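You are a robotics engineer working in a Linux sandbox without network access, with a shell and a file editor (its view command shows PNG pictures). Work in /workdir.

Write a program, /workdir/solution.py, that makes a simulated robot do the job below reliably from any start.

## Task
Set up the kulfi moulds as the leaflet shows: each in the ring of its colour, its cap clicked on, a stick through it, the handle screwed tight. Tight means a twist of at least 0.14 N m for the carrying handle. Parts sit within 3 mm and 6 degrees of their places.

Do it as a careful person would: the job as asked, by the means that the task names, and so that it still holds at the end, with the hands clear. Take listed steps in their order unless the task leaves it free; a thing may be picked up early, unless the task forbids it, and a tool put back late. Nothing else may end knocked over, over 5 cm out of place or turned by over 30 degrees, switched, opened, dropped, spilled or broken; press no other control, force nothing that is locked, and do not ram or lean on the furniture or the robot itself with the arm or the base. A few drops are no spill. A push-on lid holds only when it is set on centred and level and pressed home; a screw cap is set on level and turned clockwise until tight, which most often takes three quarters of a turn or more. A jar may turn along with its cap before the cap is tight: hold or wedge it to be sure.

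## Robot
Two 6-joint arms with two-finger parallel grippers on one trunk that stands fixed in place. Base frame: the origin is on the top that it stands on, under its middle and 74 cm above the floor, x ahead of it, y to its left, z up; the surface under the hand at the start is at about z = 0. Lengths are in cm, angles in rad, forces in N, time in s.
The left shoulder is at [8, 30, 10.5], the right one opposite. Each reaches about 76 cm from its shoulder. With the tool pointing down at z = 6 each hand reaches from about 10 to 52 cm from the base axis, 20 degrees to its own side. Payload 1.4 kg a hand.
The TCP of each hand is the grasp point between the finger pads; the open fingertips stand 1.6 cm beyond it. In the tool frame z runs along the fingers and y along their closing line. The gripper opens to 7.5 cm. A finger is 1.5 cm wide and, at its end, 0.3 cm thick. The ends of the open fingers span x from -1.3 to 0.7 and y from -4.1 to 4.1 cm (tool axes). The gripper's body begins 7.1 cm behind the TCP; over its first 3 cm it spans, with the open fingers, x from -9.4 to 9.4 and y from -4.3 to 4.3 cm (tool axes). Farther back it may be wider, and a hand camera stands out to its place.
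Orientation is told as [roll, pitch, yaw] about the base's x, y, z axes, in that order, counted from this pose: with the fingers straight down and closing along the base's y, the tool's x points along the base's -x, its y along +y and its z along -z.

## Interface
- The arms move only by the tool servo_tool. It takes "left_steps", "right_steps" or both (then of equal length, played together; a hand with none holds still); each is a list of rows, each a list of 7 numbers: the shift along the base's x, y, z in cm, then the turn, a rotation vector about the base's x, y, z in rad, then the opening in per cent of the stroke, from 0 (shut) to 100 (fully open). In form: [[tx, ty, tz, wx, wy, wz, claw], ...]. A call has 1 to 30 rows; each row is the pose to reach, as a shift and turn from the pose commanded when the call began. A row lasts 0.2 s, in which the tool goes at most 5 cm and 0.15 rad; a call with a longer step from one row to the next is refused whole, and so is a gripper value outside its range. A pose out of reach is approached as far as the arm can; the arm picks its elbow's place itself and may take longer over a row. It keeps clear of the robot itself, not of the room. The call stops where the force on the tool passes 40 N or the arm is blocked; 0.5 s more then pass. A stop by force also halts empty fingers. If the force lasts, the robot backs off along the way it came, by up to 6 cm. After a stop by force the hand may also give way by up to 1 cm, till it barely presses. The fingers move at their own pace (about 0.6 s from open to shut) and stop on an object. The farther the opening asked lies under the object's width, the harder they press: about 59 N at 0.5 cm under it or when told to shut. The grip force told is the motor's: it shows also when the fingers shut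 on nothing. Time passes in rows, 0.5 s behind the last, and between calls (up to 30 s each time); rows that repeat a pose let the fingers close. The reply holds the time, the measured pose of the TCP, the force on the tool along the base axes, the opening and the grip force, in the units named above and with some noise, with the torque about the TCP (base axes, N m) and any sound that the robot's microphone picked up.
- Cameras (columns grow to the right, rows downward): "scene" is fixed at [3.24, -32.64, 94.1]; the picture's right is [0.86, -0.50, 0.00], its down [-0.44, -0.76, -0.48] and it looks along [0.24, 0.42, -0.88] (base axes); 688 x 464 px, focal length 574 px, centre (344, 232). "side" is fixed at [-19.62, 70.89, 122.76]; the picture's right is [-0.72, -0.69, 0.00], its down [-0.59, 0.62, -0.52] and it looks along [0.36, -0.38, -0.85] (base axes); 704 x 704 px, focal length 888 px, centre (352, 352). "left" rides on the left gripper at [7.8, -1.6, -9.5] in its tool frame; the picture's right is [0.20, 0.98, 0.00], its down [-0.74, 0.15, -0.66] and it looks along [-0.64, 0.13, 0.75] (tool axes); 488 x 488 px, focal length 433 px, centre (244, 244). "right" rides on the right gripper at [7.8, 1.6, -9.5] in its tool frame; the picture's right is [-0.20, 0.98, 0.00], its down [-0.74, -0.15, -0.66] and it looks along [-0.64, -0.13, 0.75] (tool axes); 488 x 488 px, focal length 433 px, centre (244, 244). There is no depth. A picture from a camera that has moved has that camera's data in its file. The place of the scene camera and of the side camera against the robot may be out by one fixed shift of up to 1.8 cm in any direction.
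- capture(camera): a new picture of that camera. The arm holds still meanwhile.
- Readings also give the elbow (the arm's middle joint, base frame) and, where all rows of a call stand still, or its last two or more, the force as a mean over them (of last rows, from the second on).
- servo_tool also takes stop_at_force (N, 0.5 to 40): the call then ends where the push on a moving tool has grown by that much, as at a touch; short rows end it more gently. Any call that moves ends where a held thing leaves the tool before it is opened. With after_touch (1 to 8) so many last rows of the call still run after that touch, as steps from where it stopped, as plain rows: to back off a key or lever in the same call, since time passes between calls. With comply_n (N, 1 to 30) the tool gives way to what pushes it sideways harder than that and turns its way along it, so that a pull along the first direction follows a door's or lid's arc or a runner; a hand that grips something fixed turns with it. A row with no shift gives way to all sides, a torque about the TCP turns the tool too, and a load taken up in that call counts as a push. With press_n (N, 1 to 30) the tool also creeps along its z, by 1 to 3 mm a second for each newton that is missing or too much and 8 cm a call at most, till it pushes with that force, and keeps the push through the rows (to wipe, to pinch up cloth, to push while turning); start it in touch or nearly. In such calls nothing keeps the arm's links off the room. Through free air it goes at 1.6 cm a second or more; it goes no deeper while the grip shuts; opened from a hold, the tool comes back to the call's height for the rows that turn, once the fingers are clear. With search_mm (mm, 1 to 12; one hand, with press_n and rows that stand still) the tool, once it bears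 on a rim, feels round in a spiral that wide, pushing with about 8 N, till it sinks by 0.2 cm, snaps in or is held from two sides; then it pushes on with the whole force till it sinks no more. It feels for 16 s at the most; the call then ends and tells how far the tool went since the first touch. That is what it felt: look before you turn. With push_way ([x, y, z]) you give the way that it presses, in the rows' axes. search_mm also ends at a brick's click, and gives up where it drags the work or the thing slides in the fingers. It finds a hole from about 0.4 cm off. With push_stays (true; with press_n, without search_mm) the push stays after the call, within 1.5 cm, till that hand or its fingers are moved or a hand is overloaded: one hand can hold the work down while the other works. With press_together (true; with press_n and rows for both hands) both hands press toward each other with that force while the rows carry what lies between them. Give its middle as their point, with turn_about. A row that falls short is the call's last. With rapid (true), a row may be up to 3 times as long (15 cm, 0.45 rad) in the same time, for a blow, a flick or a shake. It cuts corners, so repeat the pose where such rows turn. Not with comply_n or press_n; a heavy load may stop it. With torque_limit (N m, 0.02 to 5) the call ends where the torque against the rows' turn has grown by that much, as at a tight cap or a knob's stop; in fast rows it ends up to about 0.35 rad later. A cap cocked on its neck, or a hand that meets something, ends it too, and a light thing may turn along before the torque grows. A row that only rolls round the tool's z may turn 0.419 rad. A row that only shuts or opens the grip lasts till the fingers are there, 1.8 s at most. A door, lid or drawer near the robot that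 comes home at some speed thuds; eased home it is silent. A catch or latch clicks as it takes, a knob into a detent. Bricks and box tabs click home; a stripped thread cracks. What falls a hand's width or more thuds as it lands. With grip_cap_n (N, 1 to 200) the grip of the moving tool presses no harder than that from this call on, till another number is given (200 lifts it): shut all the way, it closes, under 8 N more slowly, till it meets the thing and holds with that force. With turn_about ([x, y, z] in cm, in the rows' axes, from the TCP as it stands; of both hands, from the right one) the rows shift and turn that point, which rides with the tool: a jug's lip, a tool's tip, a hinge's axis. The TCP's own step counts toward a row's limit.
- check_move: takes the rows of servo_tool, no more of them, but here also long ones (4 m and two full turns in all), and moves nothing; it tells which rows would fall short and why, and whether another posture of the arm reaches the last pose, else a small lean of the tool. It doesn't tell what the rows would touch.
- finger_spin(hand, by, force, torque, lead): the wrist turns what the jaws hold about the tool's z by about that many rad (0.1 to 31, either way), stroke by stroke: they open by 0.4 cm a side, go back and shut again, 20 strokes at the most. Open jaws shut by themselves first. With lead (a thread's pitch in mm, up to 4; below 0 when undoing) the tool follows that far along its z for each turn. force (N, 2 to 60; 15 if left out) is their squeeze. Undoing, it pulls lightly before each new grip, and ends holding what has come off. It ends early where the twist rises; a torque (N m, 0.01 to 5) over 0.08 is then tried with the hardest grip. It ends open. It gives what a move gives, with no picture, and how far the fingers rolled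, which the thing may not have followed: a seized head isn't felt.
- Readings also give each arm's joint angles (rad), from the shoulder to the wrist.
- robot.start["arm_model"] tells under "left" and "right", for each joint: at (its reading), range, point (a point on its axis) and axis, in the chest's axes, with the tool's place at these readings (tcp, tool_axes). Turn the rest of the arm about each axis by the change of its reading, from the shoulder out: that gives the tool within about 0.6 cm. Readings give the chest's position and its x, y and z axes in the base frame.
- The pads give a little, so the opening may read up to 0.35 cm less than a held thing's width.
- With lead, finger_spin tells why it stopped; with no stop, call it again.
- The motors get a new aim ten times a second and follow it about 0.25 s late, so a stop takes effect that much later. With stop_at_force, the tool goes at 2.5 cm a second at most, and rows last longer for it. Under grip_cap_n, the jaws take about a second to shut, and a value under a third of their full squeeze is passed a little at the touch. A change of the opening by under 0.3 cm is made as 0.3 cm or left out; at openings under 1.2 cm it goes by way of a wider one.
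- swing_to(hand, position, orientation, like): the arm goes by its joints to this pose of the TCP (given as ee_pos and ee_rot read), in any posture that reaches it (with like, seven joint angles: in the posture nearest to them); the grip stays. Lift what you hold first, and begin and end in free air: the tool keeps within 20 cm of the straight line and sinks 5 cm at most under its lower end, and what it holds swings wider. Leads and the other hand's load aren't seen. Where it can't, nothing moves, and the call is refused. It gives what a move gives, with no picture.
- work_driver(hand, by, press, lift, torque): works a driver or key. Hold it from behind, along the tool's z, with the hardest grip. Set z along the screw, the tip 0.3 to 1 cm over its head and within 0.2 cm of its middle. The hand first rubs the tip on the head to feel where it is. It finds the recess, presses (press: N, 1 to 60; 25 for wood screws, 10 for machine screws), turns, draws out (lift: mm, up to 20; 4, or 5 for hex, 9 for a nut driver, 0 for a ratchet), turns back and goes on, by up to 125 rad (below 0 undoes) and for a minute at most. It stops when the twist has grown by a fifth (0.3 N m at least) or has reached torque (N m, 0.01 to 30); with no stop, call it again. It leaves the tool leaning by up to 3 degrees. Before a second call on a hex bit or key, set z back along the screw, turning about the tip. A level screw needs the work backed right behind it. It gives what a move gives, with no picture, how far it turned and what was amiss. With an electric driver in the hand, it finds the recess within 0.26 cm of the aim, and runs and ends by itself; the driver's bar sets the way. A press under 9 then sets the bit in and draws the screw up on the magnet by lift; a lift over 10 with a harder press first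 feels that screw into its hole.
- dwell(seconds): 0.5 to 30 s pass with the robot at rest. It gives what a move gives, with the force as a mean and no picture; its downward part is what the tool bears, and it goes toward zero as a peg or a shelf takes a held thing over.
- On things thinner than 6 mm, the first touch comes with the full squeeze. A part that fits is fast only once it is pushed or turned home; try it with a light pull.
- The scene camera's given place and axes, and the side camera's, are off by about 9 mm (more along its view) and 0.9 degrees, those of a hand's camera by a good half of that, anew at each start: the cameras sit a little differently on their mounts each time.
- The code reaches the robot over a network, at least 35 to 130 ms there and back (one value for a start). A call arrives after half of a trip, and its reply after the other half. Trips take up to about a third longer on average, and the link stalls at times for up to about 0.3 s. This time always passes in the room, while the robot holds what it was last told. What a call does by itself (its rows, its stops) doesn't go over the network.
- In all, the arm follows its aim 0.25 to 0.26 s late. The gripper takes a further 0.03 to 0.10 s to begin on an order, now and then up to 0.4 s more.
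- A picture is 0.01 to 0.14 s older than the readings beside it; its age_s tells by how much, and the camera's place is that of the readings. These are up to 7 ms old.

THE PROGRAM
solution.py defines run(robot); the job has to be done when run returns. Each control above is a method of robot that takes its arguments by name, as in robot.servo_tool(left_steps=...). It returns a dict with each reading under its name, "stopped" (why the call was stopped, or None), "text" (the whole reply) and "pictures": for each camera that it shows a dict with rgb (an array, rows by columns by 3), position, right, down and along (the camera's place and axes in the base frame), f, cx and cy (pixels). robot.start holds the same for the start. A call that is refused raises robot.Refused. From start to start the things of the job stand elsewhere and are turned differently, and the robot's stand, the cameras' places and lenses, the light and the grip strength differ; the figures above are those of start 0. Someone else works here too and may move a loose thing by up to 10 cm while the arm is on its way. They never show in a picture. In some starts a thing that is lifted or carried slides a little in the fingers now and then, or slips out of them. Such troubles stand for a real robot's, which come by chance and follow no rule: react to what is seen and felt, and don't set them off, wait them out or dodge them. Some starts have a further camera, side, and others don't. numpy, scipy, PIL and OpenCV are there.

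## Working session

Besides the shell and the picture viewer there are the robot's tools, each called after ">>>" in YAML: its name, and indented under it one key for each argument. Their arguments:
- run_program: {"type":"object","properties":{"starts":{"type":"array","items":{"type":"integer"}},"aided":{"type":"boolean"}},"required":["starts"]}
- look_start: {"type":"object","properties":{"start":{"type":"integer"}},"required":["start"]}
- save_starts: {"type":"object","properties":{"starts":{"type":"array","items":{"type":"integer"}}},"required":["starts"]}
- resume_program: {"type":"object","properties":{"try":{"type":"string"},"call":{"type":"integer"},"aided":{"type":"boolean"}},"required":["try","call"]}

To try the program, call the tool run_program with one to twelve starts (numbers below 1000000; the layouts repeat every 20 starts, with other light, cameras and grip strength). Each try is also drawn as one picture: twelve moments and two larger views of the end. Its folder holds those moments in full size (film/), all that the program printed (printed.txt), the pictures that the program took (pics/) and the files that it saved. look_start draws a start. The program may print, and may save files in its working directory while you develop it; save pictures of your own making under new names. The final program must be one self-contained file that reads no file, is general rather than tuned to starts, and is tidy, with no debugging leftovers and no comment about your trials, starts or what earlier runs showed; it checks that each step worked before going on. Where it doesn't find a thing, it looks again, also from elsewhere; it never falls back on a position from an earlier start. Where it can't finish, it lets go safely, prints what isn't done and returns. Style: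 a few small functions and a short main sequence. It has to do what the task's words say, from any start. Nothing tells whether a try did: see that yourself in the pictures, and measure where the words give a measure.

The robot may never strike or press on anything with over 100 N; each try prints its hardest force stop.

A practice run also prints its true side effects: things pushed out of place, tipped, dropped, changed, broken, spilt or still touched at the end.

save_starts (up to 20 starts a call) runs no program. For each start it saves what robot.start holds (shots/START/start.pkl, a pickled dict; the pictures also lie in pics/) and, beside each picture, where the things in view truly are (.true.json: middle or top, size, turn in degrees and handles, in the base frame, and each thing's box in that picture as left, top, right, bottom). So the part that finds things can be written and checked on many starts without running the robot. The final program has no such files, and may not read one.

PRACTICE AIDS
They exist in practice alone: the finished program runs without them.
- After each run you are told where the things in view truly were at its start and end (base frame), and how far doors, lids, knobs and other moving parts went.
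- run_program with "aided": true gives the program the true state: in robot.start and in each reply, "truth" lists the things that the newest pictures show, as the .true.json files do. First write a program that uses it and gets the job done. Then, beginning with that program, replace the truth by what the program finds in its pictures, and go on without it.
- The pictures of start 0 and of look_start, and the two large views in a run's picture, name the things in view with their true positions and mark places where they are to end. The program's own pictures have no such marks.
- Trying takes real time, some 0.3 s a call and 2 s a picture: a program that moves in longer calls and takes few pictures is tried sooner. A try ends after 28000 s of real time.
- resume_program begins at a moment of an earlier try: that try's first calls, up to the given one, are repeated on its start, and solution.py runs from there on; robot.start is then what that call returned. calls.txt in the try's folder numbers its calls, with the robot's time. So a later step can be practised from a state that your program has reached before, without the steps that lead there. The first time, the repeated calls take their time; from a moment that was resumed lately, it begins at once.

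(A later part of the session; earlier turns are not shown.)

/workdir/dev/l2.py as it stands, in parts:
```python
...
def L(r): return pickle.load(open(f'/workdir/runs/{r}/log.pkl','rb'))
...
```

```bash
cd /workdir && cat src/80_look.py dev/xq.py dev/w2.py dev/w3.py dev/ev.sh dev/vm.py dev/off.py dev/ed.py dev/l2.py
```

```text
# ---------------------------------------------------------------- looking round

# Until the table has been looked at, the arms keep above all that may stand on it and in front of where the leaflet may lean.
UNSEEN = [Solid(shift([30, 0, 0]), (200, 200, 15)), Solid(shift([38, 0, 0]) @ turn(1, LEAFLET_LEAN) @ shift([30, 0, 0]), (30, 200, 200))]
RANDOM = np.random.default_rng(0)


class Hand(Arm):
    """An arm with its camera, the postures that it looks from, and what it holds (held is that part's pose in the tool frame)."""

    def __init__(self, robot, side):
        super().__init__(robot, side)
        self.camera, self.part, self.held = HandCamera(self), None, None
        self.parking = np.array([1.4 if side == "left" else -1.4, -0.4, 1.3, 1.1, 0, 0])
        self.lookouts = RANDOM.uniform([-1.9, -1.1, 0.5, -0.3, -1.3, -1.9], [1.9, 1.2, 2.6, 1.45, 1.3, 1.9], (14000, 6))

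    @property
    def load(self):
        return NO_BALLS if self.part is None else carried(self.held, self.part.balls)

    def check_grip(self):
        low, high = self.part.widths
        if not low < self.width < high:
            raise Failed(f"the {self.side} hand hasn't got the {self.part}")

    def holding(self, frame, height):
        """The tool pose, turned no more than need be, that has the held part at a height on a frame's axis."""
        now = inv(frame) @ self.pose @ self.held
        return frame @ shift(height * UP) @ inv(standing(pos(now), now[:3, 2])) @ now @ inv(self.held)

    def sight(self, points):
        """How well each point is seen from each lookout, from 0 to 1, and the way from it to the camera."""
        cameras = self.forward(self.lookouts) @ self.camera.mount
        local = apply(inv(cameras), points)
        across, down = np.moveaxis(local[..., :2] / np.maximum(local[..., 2:], 1), -1, 0)
        open_view = (abs(across) < 0.5) & (down > -0.5) & ((down < -0.14) | ((abs(across) < 0.23) & (down < 0.45)))
        return open_view * ((72 - np.linalg.norm(local, axis=-1)) / 27).clip(0, 1), pos(cameras)[:, None] - points

    def sight_from_above(self, points):
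        sight, ways = self.sight(points)
        return sight * ((unit(ways)[..., 2] - 0.4) / 0.4).clip(0, 1), ways[:, 0]


class Watcher:
    """The two hands and the fixed cameras, and the scene as they have seen it."""

    def __init__(self, robot):
        self.robot, self.scene = robot, Scene()
        self.hands = [Hand(robot, "left"), Hand(robot, "right")]
        self.corrections = {name: np.eye(4) for name in ("scene", "side") if name in robot.start["pictures"]}
        for hand in self.hands:
            hand.lookouts = hand.lookouts[self.room(hand).gaps(hand.lookouts, FULL_OPENING).min(-1) > 3.5]

    def other(self, hand):
        return self.hands[hand is self.hands[0]]

    def room(self, hand, *but):
        """What a hand has to keep clear of once the other is parked."""
        known = UNSEEN + POLE if self.scene.spots is None else self.scene.solids(*but)
        return Room(hand, known + arm_solids(self.other(hand), self.other(hand).parking))

    def travel(self, hand, q):
        """Takes a hand through free air to joint angles q."""
        for arm, goal in ((self.other(hand), self.other(hand).parking), (hand, q)):
            if abs(arm.q - goal).max() > (0.15 if goal is arm.parking else 0.01):
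                arm.swing(self.room(arm, arm.part).route(goal, arm.load, arm.lookouts))

    def look(self, hand, picture=None):
        picture = picture or self.robot.capture(camera=hand.side)["pictures"][hand.side]
        view = hand.camera.view(picture, hand.width)
        other = self.other(hand)
        robot = POLE + arm_solids(hand, view.q)[:3] + arm_solids(other, other.q)[:-1]
        return view.without([solid.corners for solid in robot]).without([apply(other.pose, finger) for finger in hand_solids(other.width)], 8)

    def look_from(self, hand, q):
        self.travel(hand, q)
        return self.look(hand)

    def vantage(self, hand, tool, point):
        """The joint angles nearest to a tool pose at which the camera has a point well in sight."""
        steps = grid([0, 2, 4, 6, 9, 12], [0, 2, 4, 6], [0, 10, 20, 30, 40])
        ahead = unit((tool @ hand.camera.mount)[:3, 2] * [1, 1, 0])
        tools = shift(steps[:, 1:2] * UP - steps[:, :1] * ahead) @ tool @ turn(1, steps[:, 2] * DEG)
        q, (across, down, along) = hand.inverse(tools), apply(inv(tools @ hand.camera.mount), point[None])[:, 0].T
        gaps = self.room(hand, hand.part).gaps(q, hand.width, hand.load).min(-1)
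        costs = steps @ [1, 1, 0.25] + 200 * (-0.42 - down / along).clip(0) + 200 * (abs(across) / along - 0.35).clip(0)
        return q[np.where((joint_room(q) > 0.05) & (gaps >= min(gaps[0], 1.5)), costs, 1e3 + costs[0] + steps.sum(1)).argmin()]

    def watch(self, hand, point):
        """Brings the other hand to where its camera sees a point by this one's fingers from the side."""
        other, parking, hand.parking = self.other(hand), hand.parking, hand.q
        try:
            sight, ways = (values[:, 0] for values in other.sight(point + np.array([[0, 0, 0.5]])))
            worth = sight * abs(unit(ways) @ hand.pose[:3, 1])**2 / np.linalg.norm(ways, axis=1).clip(25) / (8 + abs(other.lookouts - other.q).sum(1))
            best = np.argsort(worth)[::-1][:150]
            rays = point + unit(ways[best])[:, None] * np.arange(4, 16, 0.5)[:, None]
            in_sight = np.min([solid.gap(rays).min(1) for solid in self.scene.things(hand.part)], 0) > 0.6
            clear = self.room(other).gaps(other.lookouts[best], FULL_OPENING).min(-1) > 4
            self.travel(other, other.lookouts[best[(clear * (1 + in_sight)).argmax()]] if clear.any() else other.parking)
        finally:
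            hand.parking = parking

    def fixed_views(self):
        """Views from the fixed cameras, with the hands out of the way."""
        self.travel(self.hands[0], self.hands[0].parking)
        robot, views = POLE + [solid for hand in self.hands for solid in arm_solids(hand, hand.q)], {}
        for name, correction in self.corrections.items():
            picture = self.robot.capture(camera=name)["pictures"][name]
            views[name] = View(picture, correction @ camera_pose(picture)).without([solid.corners for solid in robot])
            views[name].grey = table_grey(views[name])
        return views

    def scan(self, points, need, most):
        """Yields views of some points, up to so many a hand, each time from the lookout that shows most of what is still needed."""
        nearest = np.argmin([np.linalg.norm(points - pos(hand.base), axis=1) for hand in self.hands], 0)
        for hand in sorted(self.hands, key=lambda hand: abs(hand.q - hand.parking).max() < 0.15):
            sight, eyes = hand.sight_from_above(points)
            own, fresh = need * (nearest == self.hands.index(hand)), RANDOM.uniform(0.7, 1, len(eyes))
            enough = 0.015 * (need**2).sum()
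            for _ in range(most):
                gains = (np.minimum(sight, own) * own).sum(1) * fresh
                if gains.max() <= enough:
                    break
                best = (gains / (6 + abs(hand.lookouts - hand.q).sum(1))).argmax()
                view = self.look_from(hand, hand.lookouts[best])
                own = (own - sight[best] * sample(view.free, view.pixels(points)).clip(0.3)).clip(0)
                fresh *= (np.linalg.norm(eyes - eyes[best], axis=1) / 12).clip(0, 1)
                yield view

    def spot_stand(self, view, low=(0, -50), high=(60, 50)):
        """The stand's fit in a view, or None."""
        guess, score = Overhead([view], low, high).stand(self.scene.tops)
        fit = self.scene.fit_stand(view, guess) if score > 1.3 else None
        return fit if fit and fit.support > 0.65 and fit.seen > 120 else None

    def locate_stand(self):
        """Finds the stand roughly, with a fixed camera or else with the hands'."""
        points = grid(np.arange(20, 48, 4.0), np.arange(-36, 37, 4.0), [5])
        for views in (self.fixed_views().values(), self.scan(points, np.full(len(points), 2.0), 8)):
            for fit in filter(None, map(self.spot_stand, views)):
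                return self.scene.move_stand(fit.pose)
        raise Failed("the stand is nowhere to be seen")

    def sight_stand(self, hand):
        """Looks at the stand in postures that differ as much as they can."""
        sight, variety, sightings = hand.sight_from_above(apply(self.scene.stand, 1.3 * RING_PLACES + 5 * UP))[0].mean(1), 2.5, []
        for _ in range(10):
            q = hand.lookouts[(sight**1.5 * variety * RANDOM.uniform(0.8, 1, len(sight))).argmax()]
            variety = np.minimum(variety, np.linalg.norm((hand.lookouts - q) * [1, 1, 1, 1.5, 1.5, 1], axis=1))
            view = self.look_from(hand, q)
            sightings.append((view, self.spot_stand(view, pos(self.scene.stand) - 22, pos(self.scene.stand) + 22)))
            if sum(fit is not None for _, fit in sightings) == 6:
                break
        return [(view, fit) for view, fit in sightings if fit]

    def calibrate(self, hand, anchored):
        """Calibrates a hand on the stand, which keeps its known place if anchored and not moved. Returns the views taken."""
        for _ in range(3):
            sightings = self.sight_stand(hand)
            if len(sightings) >= 4:
                stand, misfits = hand.camera.calibrate(sightings, level(sightings[-1][1].pose), 6)
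                if anchored and np.linalg.norm(difference(stand, self.scene.stand) * [1, 1, 1, 0, 0, 30]) < 1.5:
                    stand, misfits = hand.camera.calibrate(sightings, self.scene.stand, 0.05)
                if np.sort(misfits)[-2] < 10 and misfits[-1] < 25:
                    self.scene.move_stand(stand)
                    return [self.look(hand, view.picture) for view, _ in sightings]
            self.locate_stand()
        raise Failed(f"the {hand.side} hand's camera can't be calibrated")

    def get_ready(self):
        """Raises the hands, calibrates all cameras on the stand and maps the table."""
        for hand in self.hands:
            frame = shift(pos(hand.pose)) @ turn(2, hand.q[0])
            hand.line(frame @ shift([-1, 0, 11]) @ turn(1, -27 * DEG) @ inv(frame) @ hand.pose, 2.5)
        self.locate_stand()
        first, second = sorted(self.hands, key=lambda hand: np.linalg.norm(pos(hand.base) - pos(self.scene.stand)))
        views = self.calibrate(first, False) + self.calibrate(second, True)
        views += self.scan(*self.unseen(views), 8)
        for name, view in self.fixed_views().items():
            fit = self.spot_stand(view)
            if fit:
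                self.corrections[name] = self.scene.stand @ inv(fit.pose)
                view.pose = self.corrections[name] @ view.pose
                views.append(view)
        self.scene.map_fixtures(self.overhead(views))
        self.find(self.scene.moulds + self.scene.caps, views)

    def overhead(self, views):
        y = pos(self.scene.stand)[1]
        return Overhead(views, (-4, y - 58), (68, y + 58))

    def unseen(self, views):
        """Points of the table where parts may lie, and how many more good looks each needs."""
        overhead = self.overhead(views)
        points = overhead.places[::6, ::6] + 3 * UP
        looks = overhead.map("table", 3)[::6, ::6, 1] if views else 0 * points[..., 0]
        robot = POLE + [solid for hand in self.hands for solid in arm_solids(hand, hand.q)[:2]]
        open_ground = np.min([solid.gap(points - 2.8 * UP) for solid in robot + self.scene.things(*self.scene.parts)], 0) > 1
        wanted = open_ground & (abs(points[..., 0] - 28) < 27) & (abs(points[..., 1] - pos(self.scene.stand)[1] - 3) < 46)
        return points[wanted], (1.5 - looks[wanted]).clip(0)

    def find(self, parts, views):
        """Finds parts in some views, and takes more views for those that are missing or doubtful."""
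        for least in (0.58, 0.52, 0.46, 0.42):
            overhead, doubts = self.overhead(views), []
            for part in sorted(parts, key=lambda part: part.shade == "white"):
                fit = self.scene.search(part, overhead, 6 if part.shade == "white" else 3) if views else None
                part.pose = fit.pose if fit and fit.merit > least else None
                doubts += [apply(fit.pose, part.shape.core)[1]] if fit and 0.25 < fit.merit <= least else []
            parts = [part for part in parts if part.pose is None]
            if not parts:
                return
            points, need = self.unseen(views)
            if len(doubts) < len(parts):
                views = views + list(self.scan(points, need + 0.3, 5))
            if doubts:
                views = views + list(self.scan(np.array(doubts), np.full(len(doubts), 1.8), 4))


# ---------------------------------------------------------------- development harness
import pickle,time,os,traceback,io,sys,types
np.set_printoptions(precision=2,suppress=True,linewidth=200)
PICS=[];CALLS=[];MARKS=[];VIEWS={};TRUTH={};EVENTS=[]
def ev(*a):
    t=' '.join(str(x) for x in a);EVENTS.append(f"c{len(CALLS)+C0[0]} p{len(PICS)-1} t{NOW[0]:.0f} {t}")
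NOW=[0];C0=[0]
class Proxy:
    def __init__(s,r): s._r=r;s.start=r.start;s.Refused=r.Refused;s.last=r.start;s.truth(r.start)
    def truth(s,o):
        for t in o.get('truth') or []:
            if 'stick' not in t['name']: TRUTH[t['name']]=dict(t,at=len(PICS))
        if o.get('truth'): TRUTH['sticks']=[t for t in o['truth'] if 'stick' in t['name']]
    def __getattr__(s,n):
        if n.startswith('__'): raise AttributeError(n)
        def f(**k):
            o=getattr(s._r,n)(**k);CALLS.append((n,k,{a:b for a,b in o.items() if a!='pictures'}));NOW[0]=o.get('time_s',NOW[0])
            if n=='capture':
                p=o['pictures'][k['camera']];p['n']=len(PICS);s.truth(o)
                PICS.append(dict(cam=k['camera'],pic={a:b for a,b in p.items() if a!='rgb'},read={a:b for a,b in s.last.items() if a not in('pictures','truth','text','arm_model')},truth=o.get('truth'),call=len(CALLS)+C0[0]))
            else:
                s.last=o
                extra=[l for l in o['text'].split('\n') if l and not l.startswith(('left_','right_','chest','time_s','left joints','right joints'))]
                if extra or o['stopped']: ev('##',o['stopped'],extra)
            return o
        return f
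def keepview(v):
    n=v.picture.get('n')
    return None if n is None else dict(n=n,pose=v.pose.copy(),grey=v.grey,free=np.packbits(v.free>.5))
_fit=Fit.__init__
def _logfit(s,shape,guess,views,*a,**k):
    _fit(s,shape,guess,views,*a,**k)
    if len(views)==1 and views[0].image.shape[2]==3 and 'n' in views[0].picture:
        v=views[0];name=[n for n,x in globals().items() if x is shape]
        MARKS.append(dict(view=keepview(v),shape=name[0] if name else '?',guess=guess,pose=s.pose,support=s.support,seen=s.seen,uv=v.pixels(apply(s.pose,shape.outline(pos(inv(s.pose)@v.pose))[0])).astype(np.float32)))
Fit.__init__=_logfit
def dumpstate(job):
    sc=job.scene;so=lambda L:[(x.pose,x.half,x.radius,x.least) for x in L]
    return dict(stand=sc.stand,boards=so(sc.boards),fixtures=so(sc.fixtures),clutter=so(sc.clutter),spots=sc.spots,parts=[dict(vars(p)) for p in sc.parts],corr=dict(job.corrections),
        hands=[dict(base=h.base,offset=h.offset,q=h.q,aim=h.aim,opening=h.opening,width=h.width,held=h.held,part=None if h.part is None else sc.parts.index(h.part),mount=h.camera.mount,told=h.camera.told,grey=h.camera.grey,lookouts=h.lookouts if not STATES else None) for h in job.hands],time=NOW[0],call=len(CALLS)+C0[0],npic=len(PICS))
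STATES=[]
def checkpoint(job): STATES.append(dumpstate(job))
def save(): pickle.dump(STATES,open('states.pkl','wb'));pickle.dump(dict(pics=PICS,calls=CALLS,marks=MARKS,states=STATES,views=VIEWS),open('log.pkl','wb'));open('events.txt','w').write('\n'.join(EVENTS)+'\n')
def truename(p): return p.shade+{'Mould':' kulfi mould','Cap':' mould cap'}.get(type(p).__name__,'?')
def err(p):
    t=TRUTH.get(truename(p))
    if p.pose is None: return 'NONE'
    return '' if not t else f"e{(p.middle-t['centre']).round(2)} {np.arccos(min(1,p.pose[2,2]))/DEG:.0f}/{t['tilt']:.0f}"
def run(robot):
    robot=Proxy(robot);t0=time.process_time()
    try: work(robot)
    except Exception: ev(traceback.format_exc());print(traceback.format_exc()[-900:])
    finally: ev('cpu',round(time.process_time()-t0));save()
_map=Scene.map_fixtures
def _m(s,o): VIEWS['survey']=[keepview(v) for v in o.views];_map(s,o)
Scene.map_fixtures=_m
_search=Scene.search
def _s(s,p,o,*a):
    f=_search(s,p,o,*a);ev('search',p,len(o.views),f and round(f.merit,2),f and err(placed(p,f.pose)));return f
Scene.search=_s
_cal=HandCamera.calibrate
def _c(s,*a):
    r=_cal(s,*a);ev('cal',s.arm.side,pos(r[0]),r[1].round(1),TRUTH.get('kulfi stand',{}).get('centre'));return r
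HandCamera.calibrate=_c
def shapename(shape):
    for n,x in list(globals().items()):
        if x is shape: return n
        if isinstance(x,type) and getattr(x,'top',None) is shape: return n+'.top'
    return '?'
def mark(kind,shape,shade,guess,v,slack,f):
    MARKS.append(dict(kind=kind,view=keepview(v),shape=shapename(shape),shade=shade,guess=guess,slack=slack,pose=f.pose,support=f.support,seen=f.seen,merit=getattr(f,'filled',0),uv=v.pixels(apply(f.pose,shape.outline(pos(inv(f.pose)@v.pose))[0])).astype(np.float32)))
    ev(kind,shapename(shape),shade,f'f{getattr(f,"filled",0):.2f} s{f.support:.2f} n{f.seen}',f.x[:3],(f.x[3:6]/DEG).round(1))
Fit.__init__=_fit
_lc=look_closely
def look_closely(shape,shade,guess,views,slack):
    f=_lc(shape,shade,guess,views,slack)
    for view in views: mark('fit',shape,shade,guess,view,slack,f)
    return f
_fs=Scene.fit_stand
def _f(s,view,guess,*a):
    f=_fs(s,view,guess,*a);seated=[p for p in s.moulds+s.caps+s.sticks if p.done]
    shape=Group([RING]*6+[PLATE]+[p.top for p in seated],[*RING_PLACES,(0,0,0)]+[RING_PLACES[p.ring]+p.rest*UP for p in seated])
    mark('fit',shape,'stand',guess,view,a,f);return f
Scene.fit_stand=_f
def wrap(cls,name,after=None):
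    f=getattr(cls,name)
    def g(s,*a,**k):
        r=f(s,*a,**k);ev('.'+name,*(after(s,r,*a) if after else ()));return r
    setattr(cls,name,g)
def tiltof(P): return round(np.arccos(min(1,abs(P[2,2])))/DEG)
wrap(Job,'take',lambda s,r,m,*a:(m.part,m.hand.side,'cost',round(m.cost,1),'tilt',tiltof(m.hand.pose),'w',m.hand.width,'held',pos(inv(m.hand.held))))
wrap(Job,'spot',lambda s,r,h,p,*a:(p,err(p)))
wrap(Job,'find_seat',lambda s,r,h,*a:(h.q,'tilt',tiltof(h.pose)))
wrap(Job,'let_go')
wrap(Arm,'settle',lambda s,r,g,p=(0,0,0):(difference(g@shift(p),s.pose@shift(p))*[1,1,1,57,57,57],s.force))
def findstate(robot):
    import glob
    for f in sorted(glob.glob('/workdir/runs/*/states.pkl'))[::-1]:
        S=pickle.load(open(f,'rb'))
        for st in S:
            if abs(st['time']-robot.start['time_s'])<.35 and all(abs(Arm(robot,side).q-d['q']).max()<.01 for side,d in zip(('left','right'),st['hands'])): return S,st
    raise RuntimeError('no state')
def restore(robot):
    S,st=findstate(robot);C0[0]=st['call'];NOW[0]=st['time']
    job=Job.__new__(Job);job.robot=robot;sc=job.scene=Scene();job.corrections=st['corr']
    sc.stand,sc.spots=st['stand'],st['spots']
    for n in('boards','fixtures','clutter'): setattr(sc,n,[Solid(*x) for x in st[n]])
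    for p,d in zip(sc.parts,st['parts']): vars(p).update(d)
    job.hands=[]
    for side,d,d0 in zip(('left','right'),st['hands'],S[0]['hands']):
        h=Hand.__new__(Hand);Arm.__init__(h,robot,side);c=h.camera=HandCamera.__new__(HandCamera);c.arm=h;c.mount,c.told,c.grey=d['mount'],d['told'],d['grey']
        h.base,h.offset,h.aim,h.opening,h.held,h.lookouts=d['base'],d['offset'],d['aim'],d['opening'],d['held'],d0['lookouts']
        h.part=None if d['part'] is None else sc.parts[d['part']];h.parking=np.array([1.4 if side=='left' else -1.4,-.4,1.3,1.1,0,0]);job.hands.append(h)
    return job
def report(job):
    st=TRUTH.get('kulfi stand');out=[]
    print(len(PICS),'pics',len(CALLS),'calls',round(NOW[0]),'s; not done:',[str(p) for p in job.scene.parts if not p.done])

_nm=next_move
def next_move(job,parts):
    t=time.process_time();move=_nm(job,parts);ev('MOVE',len(STATES)-1,'call',STATES[-1]['call'],move.part,move.hand.side,round(move.cost,1),move.goal is not None and pos(move.goal),round(time.process_time()-t,1));return move
_fi=Failed.__init__
def _fail(s,*a): ev('FAILED',*a);_fi(s,*a)
Failed.__init__=_fail
def work(robot):
    if robot.start['time_s']>1: job=restore(robot)
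    else: job=Job(robot);job.get_ready()
    try:
        for parts in(job.scene.moulds,job.scene.caps,job.scene.sticks,[job.scene.handle]): job.install(parts)
    finally: checkpoint(job);report(job)
#!/bin/bash
# ev.sh run [grep-v pattern]
grep -a -v -E "${2:-settle|let_go}" /workdir/runs/$1/events.txt | grep -a -E '^c[0-9]' | cut -d' ' -f2,4- | sed 's/\[ */[/g; s/  */ /g' | cut -c1-${3:-130}
# usage: vm.py run pic [pic...]  -> v/m.png
exec(open('/workdir/dev/l2.py').read())
def marked(r,n,lg,k=1.0,mask=False):
    im=np.array(Image.open(picfile(r,lg,n)).convert('RGB'));im=cv2.resize(im,None,fx=k,fy=k,interpolation=cv2.INTER_CUBIC);t=f'{r} p{n}'
    for m,col in zip([m for m in lg['marks'] if m['view'] and m['view']['n']==n],[(255,0,0),(0,255,255),(255,255,0),(255,0,255)]*3):
        for p in (m['uv']+.5)*k-.5:
            if abs(p).max()<5000: cv2.circle(im,tuple(np.round(p).astype(int).tolist()),1,col,-1)
        t+=f"\n{m['shape']} m{m['merit']:.2f} s{m['support']:.2f}"
        last=m
    if mask and '\n' in t:
        f=np.unpackbits(last['view']['free'])[:488*488].reshape(488,488);f=cv2.resize(f,None,fx=k,fy=k,interpolation=cv2.INTER_NEAREST)
        for c in cv2.findContours(f,cv2.RETR_LIST,cv2.CHAIN_APPROX_SIMPLE)[0]: cv2.polylines(im,[c],True,(0,255,0),1)
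    return label(Image.fromarray(im),t)
if __name__=='__main__':
    ims=[];k=float(sys.argv[1]);cols=int(sys.argv[2])
    for a in sys.argv[3:]:
        if 'start' in a: r=a;lg=L(r)
        else: ims.append(marked(r,int(a.rstrip('m')),lg,k,a.endswith('m')))
    w,h=max(i.size[0] for i in ims),max(i.size[1] for i in ims);out=Image.new('RGB',(w*cols,h*((len(ims)-1)//cols+1)))
    for i,im in enumerate(ims): out.paste(im,(i%cols*w,i//cols*h))
    out.save('/workdir/v/m.png')
exec(open('/workdir/dev/l2.py').read())
def ev(*a): pass
def checkpoint(j): pass
def offline(run,k):
    S=pickle.load(open(f'/workdir/runs/{run}/states.pkl','rb'));st=S[k]
    job=Job.__new__(Job);sc=job.scene=Scene();job.corrections=st['corr']
    sc.stand,sc.spots=st['stand'],st['spots']
    for n in('boards','fixtures','clutter'): setattr(sc,n,[Solid(*x) for x in st[n]])
    for p,d in zip(sc.parts,st['parts']): vars(p).update(d)
    job.hands=[]
    for side,d,d0 in zip(('left','right'),st['hands'],S[0]['hands']):
        h=Hand.__new__(Hand);h.side=side;h.nominal=BASES[side];c=h.camera=HandCamera.__new__(HandCamera);c.arm=h;c.mount,c.told,c.grey=d['mount'],d['told'],d['grey']
        h.q,h.width,h.base,h.offset,h.aim,h.opening,h.held,h.lookouts=d['q'],d['width'],d['base'],d['offset'],d['aim'],d['opening'],d['held'],d0['lookouts']
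        h.part=None if d['part'] is None else sc.parts[d['part']];h.parking=np.array([1.4 if side=='left' else -1.4,-.4,1.3,1.1,0,0]);job.hands.append(h)
    return job
def tiltof(P): return np.round(np.arccos(np.clip(abs(P[...,2,2]),0,1))/DEG)
def edit(p,*pairs):
    p='/workdir/'+p;s=open(p).read()
    for a,b in pairs:
        assert a in s,(p,a)
        s=s.replace(a,b)
    open(p,'w').write(s)
def between_(p,a,b,new):
    p='/workdir/'+p;s=open(p).read();i=s.index(a);j=s.index(b,i) if b else len(s);open(p,'w').write(s[:i]+new+s[j:])
exec(open('/workdir/dev/lib.py').read())
def L(r): return pickle.load(open(f'/workdir/runs/{r}/log.pkl','rb'))
def getview(r,kv,lg=None):
    lg=lg or L(r);p=lg['pics'][kv['n']]
    pic=dict(p['pic']);pic['rgb']=np.array(Image.open(picfile(r,lg,kv['n'])).convert('RGB'))
    v=View(pic,kv['pose'],kv['grey']);v.free=np.unpackbits(kv['free'])[:v.free.size].reshape(v.free.shape).astype(np.float32);v.cam=p['cam'];v.n=kv['n'];return v
def picfile(r,lg,n):
    f=[x for x in sorted(glob.glob(f'/workdir/runs/{r}/pics/*.png'),key=lambda x:int(x.split('/')[-1].split('_')[0])) if not x.split('/')[-1].startswith('000_')]
    return f[n-len(lg['pics'])]
def fakejob(st,lg0=None):
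    pass
```

>>> resume_program:
  try: "018_start28"
  call: 448
  aided: true

```text
start 28: the program ran to its end; ended at 927 s after 162 calls; force stops 0; side effects: none; picture: runs/019_start28/film.png
truly, at the start (base frame, cm): kulfi stand middle [33.0, 21.0, 3.3], turned -90.0 degrees; yellow kulfi mould middle [25.5, 37.2, 5.3], turned -31.0 degrees; bamboo stick middle [40.7, 1.5, 7.7], turned 90.0 degrees; green kulfi mould middle [20.0, 56.4, 5.3], turned 5.0 degrees; bamboo stick middle [40.7, -3.5, 7.7], turned 90.0 degrees; pink kulfi mould middle [36.9, 37.2, 5.3], turned 118.0 degrees; bamboo stick middle [40.7, -8.5, 7.7], turned 90.0 degrees; blue kulfi mould middle [42.5, 50.2, 5.3], turned -7.0 degrees; bamboo stick middle [44.7, 1.5, 7.7], turned 90.0 degrees; orange kulfi mould middle [16.3, 33.1, 4.4], turned 165.0 degrees; bamboo stick middle [44.7, -3.5, 7.7], turned 90.0 degrees; white kulfi mould middle [29.4, 53.8, 5.3], turned -81.0 degrees; bamboo stick middle [44.7, -8.5, 7.7], turned 90.0 degrees; yellow mould cap middle [3.9, -9.8, 1.0], turned 38.0 degrees; green mould cap middle [33.1, -13.5, 1.9], turned 130.0 degrees; pink mould cap middle [17.4, -2.7, 1.8], turned 100.0 degrees
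truly, at the end (base frame, cm): kulfi stand middle [38.1, 19.1, 3.3], turned -91.0 degrees; yellow kulfi mould middle [38.1, 12.2, 5.1], turned -92.0 degrees; bamboo stick middle [44.2, 15.5, 7.9], turned 89.0 degrees; green kulfi mould middle [44.2, 15.5, 5.1], turned -54.0 degrees; bamboo stick middle [38.3, 26.2, 7.9], turned 91.0 degrees; pink kulfi mould middle [44.2, 22.5, 5.1], turned 98.0 degrees; bamboo stick middle [40.6, -8.4, 7.7], turned 90.0 degrees; blue kulfi mould middle [38.2, 26.1, 5.1], turned -46.0 degrees; bamboo stick middle [44.3, 22.5, 7.9], turned 147.0 degrees; orange kulfi mould middle [32.2, 22.7, 5.1], turned 154.0 degrees; bamboo stick middle [35.9, 17.6, 10.5], turned 33.0 degrees; white kulfi mould middle [32.0, 15.8, 5.1], turned -161.0 degrees; bamboo stick middle [44.6, -8.3, 7.7], turned 90.0 degrees; yellow mould cap middle [38.1, 12.2, 9.7], turned -63.0 degrees; green mould cap middle [44.2, 15.5, 9.7], turned -141.0 degrees; pink mould cap middle [44.2, 22.5, 9.7], turned -79.0 degrees
Trying again: the stick is stuck
32 pics 162 calls 927 s; not done: ['orange stick', 'orange stick', 'orange stick', 'handle']
45, in install
    self.recover()
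    ~~~~~~~~~~~~^^
  File "solution.py", line 1625, in recover
    self.let_go(hand)
    ~~~~~~~~~~~^^^^^^
  File "solution.py", line 1743, in g
    r=f(s,*a,**k);ev('.'+name,*(after(s,r,*a) if after else ()));return r
  File "solution.py", line 1542, in let_go
    hand.line(shift(part.approach(hand.pose)) @ hand.pose, 1.0)
    ~~~~~~~~~^^^^^^^^^^^^^^^^^^^^^^^^^^^^^^^^^^^^^^^^^^^^^^^^^^
  File "solution.py", line 256, in line
    self.follow(path, rest)
    ~~~~~~~~~~~^^^^^^^^^^^^
  File "solution.py", line 236, in follow
    self.send(np.clip(commands, LOWER - 0.02, UPPER + 0.02), **options)
    ~~~~~~~~~^^^^^^^^^^^^^^^^^^^^^^^^^^^^^^^^^^^^^^^^^^^^^^^^^^^^^^^^^^
  File "solution.py", line 223, in send
    raise Failed(f"the {self.side} arm was stopped: {self.reply['stopped'] or 'out of reach'}")
<run_path>.Failed: the left arm was stopped: out of reach
```

```bash
cd /workdir && dev/ev.sh 019_start28 'settle|let_go' 140 | head -150
```

```text
p-1 MOVE 0 call 448 green stick left 2.1 False 0.2
p0 fit STICK_IN_HOLDER wood f0.98 s0.90 n78 [0.02 -0.2 0.09] [0.7 0.7 0. ]
p0 .spot green stick 
p1 fit STICK_IN_HOLDER wood f0.87 s0.91 n76 [-0.11 -0.04 0.01] [0.2 0.6 0.2]
p1 .spot green stick 
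p1 .take green stick left cost 2.1 tilt 35 w 0.48 held [-0.44 0. 6.06]
p2 fit STICK wood f0.97 s0.83 n30 [-0.23 -0.02 0.06] [-0.1 -0.3 0.1]
p2 fit CAP green f0.98 s0.79 n85 [0.08 0.59 -0.12] [-0.2 -0.4 -0. ]
p2 .find_seat [-0.23 0.02 1.62 0.94 -0.33 0.36] tilt 38
p4 fit CAP green f0.98 s0.81 n90 [-0.19 -0.67 -0.1 ] [0.2 0. 0. ]
p4 fit CAP green f0.98 s0.80 n74 [0.11 0.41 0.17] [-0.4 -0. -0. ]
p4 fit STICK wood f0.93 s0.83 n61 [0.11 -0.02 -0.19] [-0.1 -2.2 0.1]
p4 fit STICK wood f0.93 s0.83 n61 [0.11 -0.02 -0.19] [-0.1 -2.2 0.1]
p4 miss [-0.11 0.41 11.63] [-1.85 0.94]
p6 fit CAP green f0.98 s0.83 n94 [0.09 -0.17 -0.29] [0.6 0. 0.1]
p6 fit CAP green f0.98 s0.81 n72 [-0.1 0.16 0.28] [-0.4 -0. -0. ]
p6 fit STICK wood f0.91 s0.84 n61 [0.01 0.03 -0.03] [-0.1 0.6 0. ]
p6 fit STICK wood f0.91 s0.84 n61 [0.01 0.03 -0.03] [-0.1 0.6 0. ]
p6 miss [0.03 0.07 11.53] [-0. -0.38]
p6 enter [0.12 0.14 9.63] [3. -0.9 1.6]
p6 stick [-0.04 -0.07 7.52] [3.7 -0.1 1.3]
p6 MOVE 1 call 485 pink stick left 1.7 False 0.1
p7 fit STICK_IN_HOLDER wood f0.97 s0.87 n83 [0.06 -0.24 -0.13] [0.6 -0.3 0. ]
p7 .spot pink stick 
p8 fit STICK_IN_HOLDER wood f0.91 s0.84 n83 [0.01 -0.07 -0.01] [-0.1 0. -0. ]
p8 .spot pink stick 
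p8 .take pink stick left cost 1.7 tilt 21 w 0.48 held [-0.51 0. 7.16]
p9 fit STICK wood f0.98 s0.86 n36 [0.18 -0.01 0.06] [-0.3 -0.3 0.1]
p9 fit CAP pink f0.97 s0.80 n86 [-0.06 0.19 -0.06] [0.1 -0. 0. ]
p9 .find_seat [-0.18 0.27 1.21 1.34 -0.03 -0.02] tilt 21
p11 fit CAP pink f0.99 s0.87 n103 [0.12 -0.24 -0.33] [0.7 0. 0.1]
p11 fit CAP pink f0.98 s0.85 n84 [-0.06 0.08 0.41] [-1.1 -0.1 -0.1]
p11 fit STICK wood f0.98 s0.82 n67 [-0.15 -0.04 -0.67] [0.2 -0.1 -0.1]
p11 fit STICK wood f0.98 s0.82 n67 [-0.15 -0.04 -0.67] [0.2 -0.1 -0.1]
p11 miss [-0.13 0.18 12.52] [-0.09 -0.33]
p13 fit CAP pink f0.99 s0.87 n104 [0.03 -0.18 -0.37] [0.9 0.1 0.1]
p13 fit CAP pink f0.98 s0.86 n86 [-0.06 0.13 0.32] [-0.9 -0.3 -0. ]
p13 fit STICK wood f0.88 s0.81 n64 [0.03 -0. -0.17] [0.2 2. -0.1]
p13 fit STICK wood f0.88 s0.81 n64 [0.03 -0. -0.17] [0.2 2. -0.1]
p13 miss [-0.08 0.08 11.58] [2.17 -0.4 ]
p13 enter [0.12 -0.06 9.8 ] [3.6 -0.4 1.4]
p13 stick [0.09 0.16 7.65] [3.2 -0.2 1.6]
p13 MOVE 2 call 523 blue stick left 2.0 False 0.1
p14 fit STICK_IN_HOLDER wood f0.99 s0.88 n78 [-0.05 -0.2 0.1 ] [0.2 0.5 -0. ]
p14 .spot blue stick 
p15 fit STICK_IN_HOLDER wood f0.97 s0.88 n78 [0.05 0.1 0.11] [0.3 0.7 0. ]
p15 .spot blue stick 
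p15 .take blue stick left cost 2.0 tilt 36 w 0.48 held [-0.21 0. 6.43]
p16 fit STICK wood f0.95 s0.92 n34 [-0.2 -0.01 0.19] [0.1 0.6 -0.1]
p16 fit CAP blue f0.97 s0.84 n74 [-0.1 0.37 -0.08] [0.3 -0. 0.1]
p16 .find_seat [0.19 -0.26 1.82 1.15 -0.53 0.75] tilt 38
p18 fit CAP blue f0.98 s0.86 n74 [0.26 -0.1 -0.15] [0.5 0.3 0.1]
p18 fit CAP blue f0.96 s0.75 n55 [-0.16 -0.19 0.16] [-0.7 -0.4 -0.1]
p18 fit STICK wood f0.97 s0.91 n65 [0.05 -0.03 -0.35] [0. -2.6 -0. ]
p18 fit STICK wood f0.97 s0.91 n65 [0.05 -0.03 -0.35] [0. -2.6 -0. ]
p18 miss [-0.32 0.4 11.91] [-1.93 1.48]
p20 fit CAP blue f0.98 s0.83 n69 [0.17 0.18 -0.16] [0.7 0.4 0.2]
p20 fit CAP blue f0.97 s0.81 n60 [-0.16 -0.16 0.17] [-0.7 -0.3 -0. ]
p20 fit STICK wood f0.98 s0.88 n64 [0.02 0. 0.05] [-0.1 0.1 0.1]
p20 fit STICK wood f0.98 s0.88 n64 [0.02 0. 0.05] [-0.1 0.1 0.1]
p20 miss [0.02 -0.02 11.25] [-0.16 -0.2 ]
p20 enter [0.24 0.04 10.01] [2.7 0.1 1. ]
p20 stick [-0.13 0.09 7.33] [1.6 0.4 1. ]
p20 MOVE 3 call 556 orange stick left 1.2 False 0.1
p21 fit STICK_IN_HOLDER wood f0.98 s0.80 n84 [0.08 -0.37 -0.11] [0.4 -0.1 -0.1]
p21 .spot orange stick 
p22 fit STICK_IN_HOLDER wood f0.93 s0.90 n80 [0.03 -0.06 0.01] [0.2 0.2 0.1]
p22 .spot orange stick 
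p22 .take orange stick left cost 1.2 tilt 29 w 0.48 held [-0.67 0. 6.56]
p23 fit STICK wood f0.96 s0.84 n32 [-0.04 0.01 -0.1 ] [-0.5 -1.2 0.3]
p23 fit CAP orange f0.98 s0.87 n90 [-0.32 0.63 -0.12] [0.2 0.3 0. ]
p23 .find_seat [0.03 -0.21 1.73 1.41 -0.49 0.99] tilt 29
p25 fit CAP orange f0.99 s0.88 n125 [0.1 -0.36 0.07] [0.8 -0.5 0.1]
p25 fit CAP orange f0.98 s0.86 n84 [-0.07 0.24 -0.04] [-0.5 0.7 0. ]
p25 fit STICK wood f0.97 s0.89 n33 [-0.06 -0.01 -0.05] [-0.3 -4.5 0.1]
p25 fit STICK wood f0.97 s0.89 n33 [-0.06 -0.01 -0.05] [-0.3 -4.5 0.1]
p25 miss [-0.14 0.22 11.72] [-2.68 3.76]
p27 fit CAP orange f0.99 s0.89 n117 [0.03 -0.27 0.08] [0.5 -0.6 -0. ]
p27 fit CAP orange f0.95 s0.80 n88 [-0.01 0.18 -0.05] [-0.6 0.5 -0. ]
p27 fit STICK wood f0.96 s0.91 n34 [-0. 0.02 0.13] [-0.2 -1.7 0.1]
p27 fit STICK wood f0.96 s0.91 n34 [-0. 0.02 0.13] [-0.2 -1.7 0.1]
p27 miss [0. 0.16 11.15] [-0.97 0.93]
p29 fit CAP orange f0.99 s0.90 n114 [0.06 -0.17 0.02] [0.6 -0.6 0. ]
p29 fit CAP orange f0.96 s0.82 n86 [-0.05 0.15 -0.02] [-0.7 0.6 -0. ]
p29 fit STICK wood f0.97 s0.92 n34 [-0.04 0. 0.13] [-0.2 -2.3 0.1]
p29 fit STICK wood f0.97 s0.92 n34 [-0.04 0. 0.13] [-0.2 -2.3 0.1]
p29 miss [0.03 0.04 11.11] [-2.23 2.8 ]
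p31 fit CAP orange f0.99 s0.90 n113 [0.05 -0.15 0.03] [0.8 -0.6 0.1]
p31 fit CAP orange f0.94 s0.82 n87 [-0.05 0.13 -0.02] [-0.8 0.5 -0. ]
p31 fit STICK wood f0.97 s0.95 n36 [-0.04 -0.01 0.06] [-0. -1.5 0. ]
p31 fit STICK wood f0.97 s0.95 n36 [-0.04 -0.01 0.06] [-0. -1.5 0. ]
p31 miss [-0.02 -0.08 11.23] [-0.67 1.8 ]
p31 enter [-0.01 0.07 9.86] [1.2 0.2 1.3]
p31 stick [0.15 -0.04 9.77] [-1. 1.4 14.7]
p31 FAILED the stick is stuck
p31 FAILED the orange stick can't be put there as it is held
p31 ## None ['left hand out of reach, approached as far as the arm can: row 3 (row 3: joint 4 at its end (1 is at the shoulder); short by 0.
p31 FAILED the left arm was stopped: out of reach
p31 Traceback (most recent call last):
p31 cpu 7
```

View /workdir/runs/019_start28/film.png

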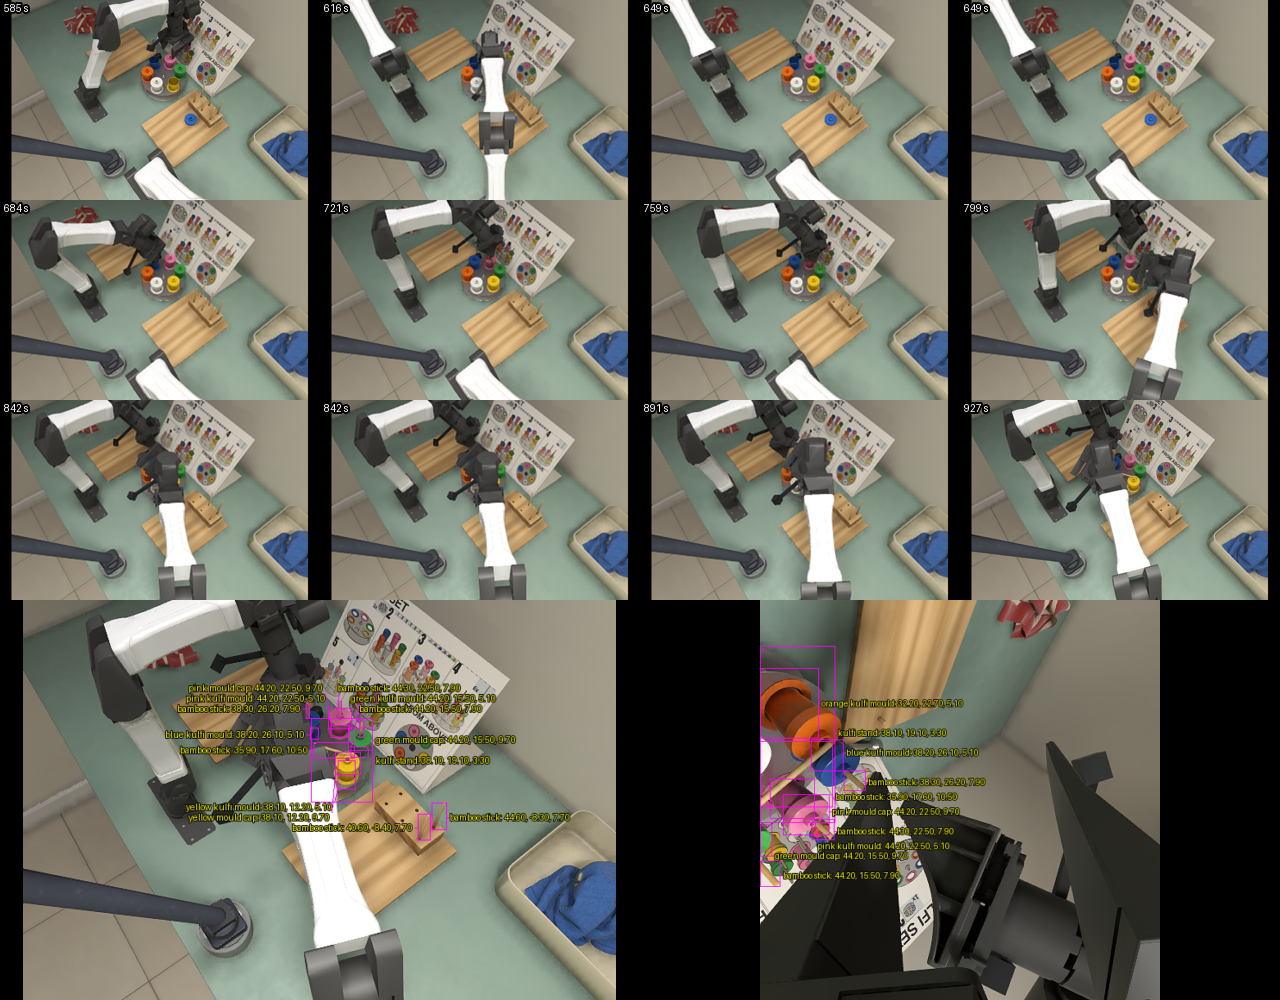

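```bash
cd /workdir && python3 dev/vm.py 0.9 3 019_start28 5 6 19 20 30m 31m && python3 - <<'E'
exec(open('/workdir/dev/l2.py').read())
lg=L('019_start28')
for n in (5,6,30,31): print(n,lg['pics'][n]['cam'])
for n in (6,20,25,31):
    print(n,[ (t['centre'],round(t['tilt'],1)) for t in lg['pics'][n]['truth'] or [] if 'stick' in t['name'] and t['centre'][2]>10],[(t['name'],t['centre']) for t in lg['pics'][n]['truth'] or [] if 'cap' in t['name']])
E
```

```text
5 left
6 right
30 left
31 right
6 [([44.2, 15.5, 18.2], 0)] [('yellow mould cap', [38.1, 12.2, 9.7]), ('green mould cap', [44.2, 15.5, 9.7]), ('pink mould cap', [44.3, 22.5, 9.7])]
20 [([38.2, 26.1, 17.9], 1)] [('yellow mould cap', [38.1, 12.2, 9.7]), ('green mould cap', [44.2, 15.5, 9.7]), ('pink mould cap', [44.2, 22.5, 9.7])]
25 [([31.8, 23.5, 19.0], 1)] [('yellow mould cap', [38.1, 12.2, 9.7]), ('green mould cap', [44.2, 15.5, 9.7]), ('pink mould cap', [44.2, 22.5, 9.7])]
31 [([32.5, 22.5, 18.7], 9)] [('yellow mould cap', [38.1, 12.2, 9.7]), ('green mould cap', [44.2, 15.5, 9.7]), ('pink mould cap', [44.2, 22.5, 9.7])]
```

View /workdir/v/m.png

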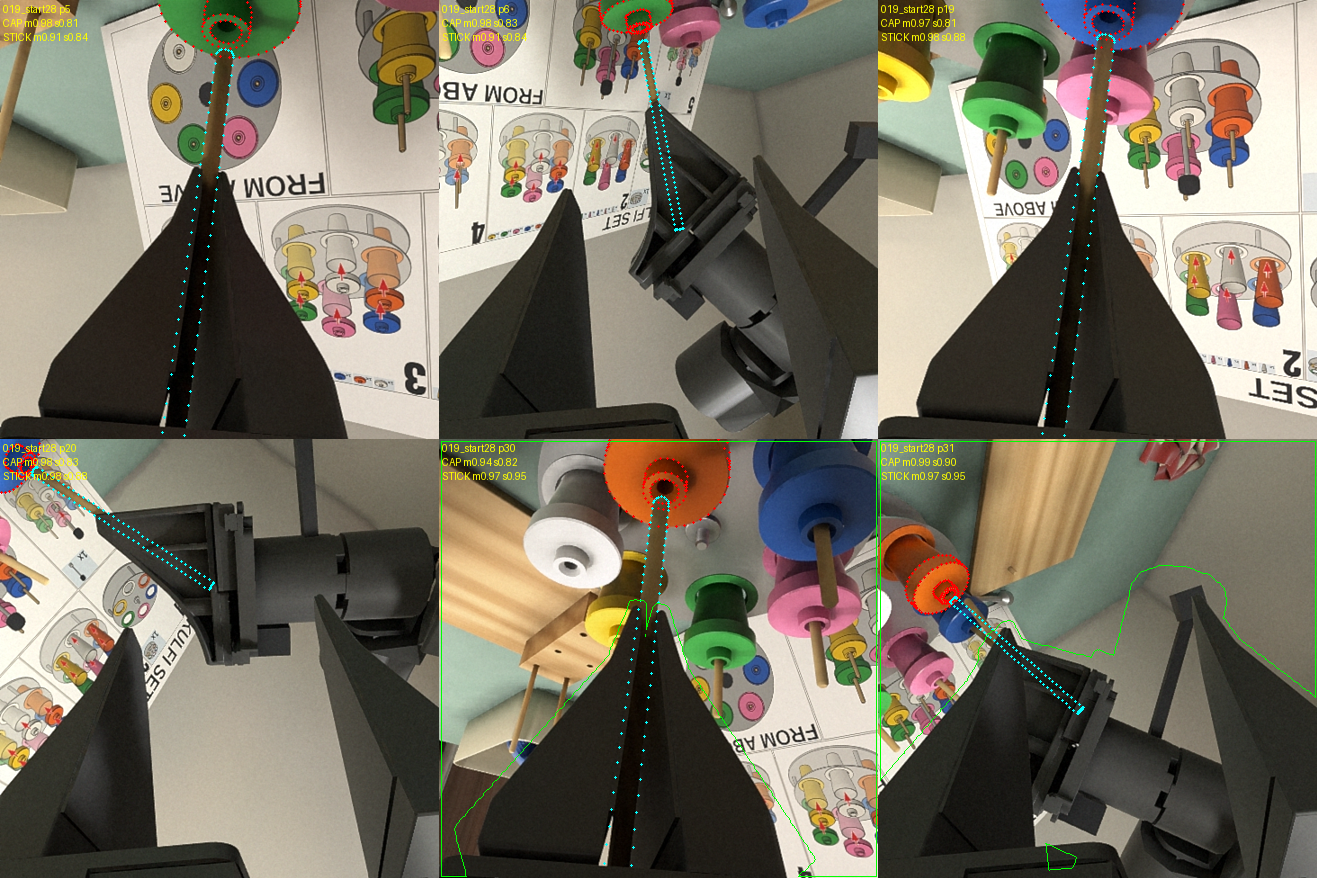

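```bash
cd /workdir && python3 dev/vm.py 1.4 2 019_start28 25m 31m
```

```text
(no output)
```

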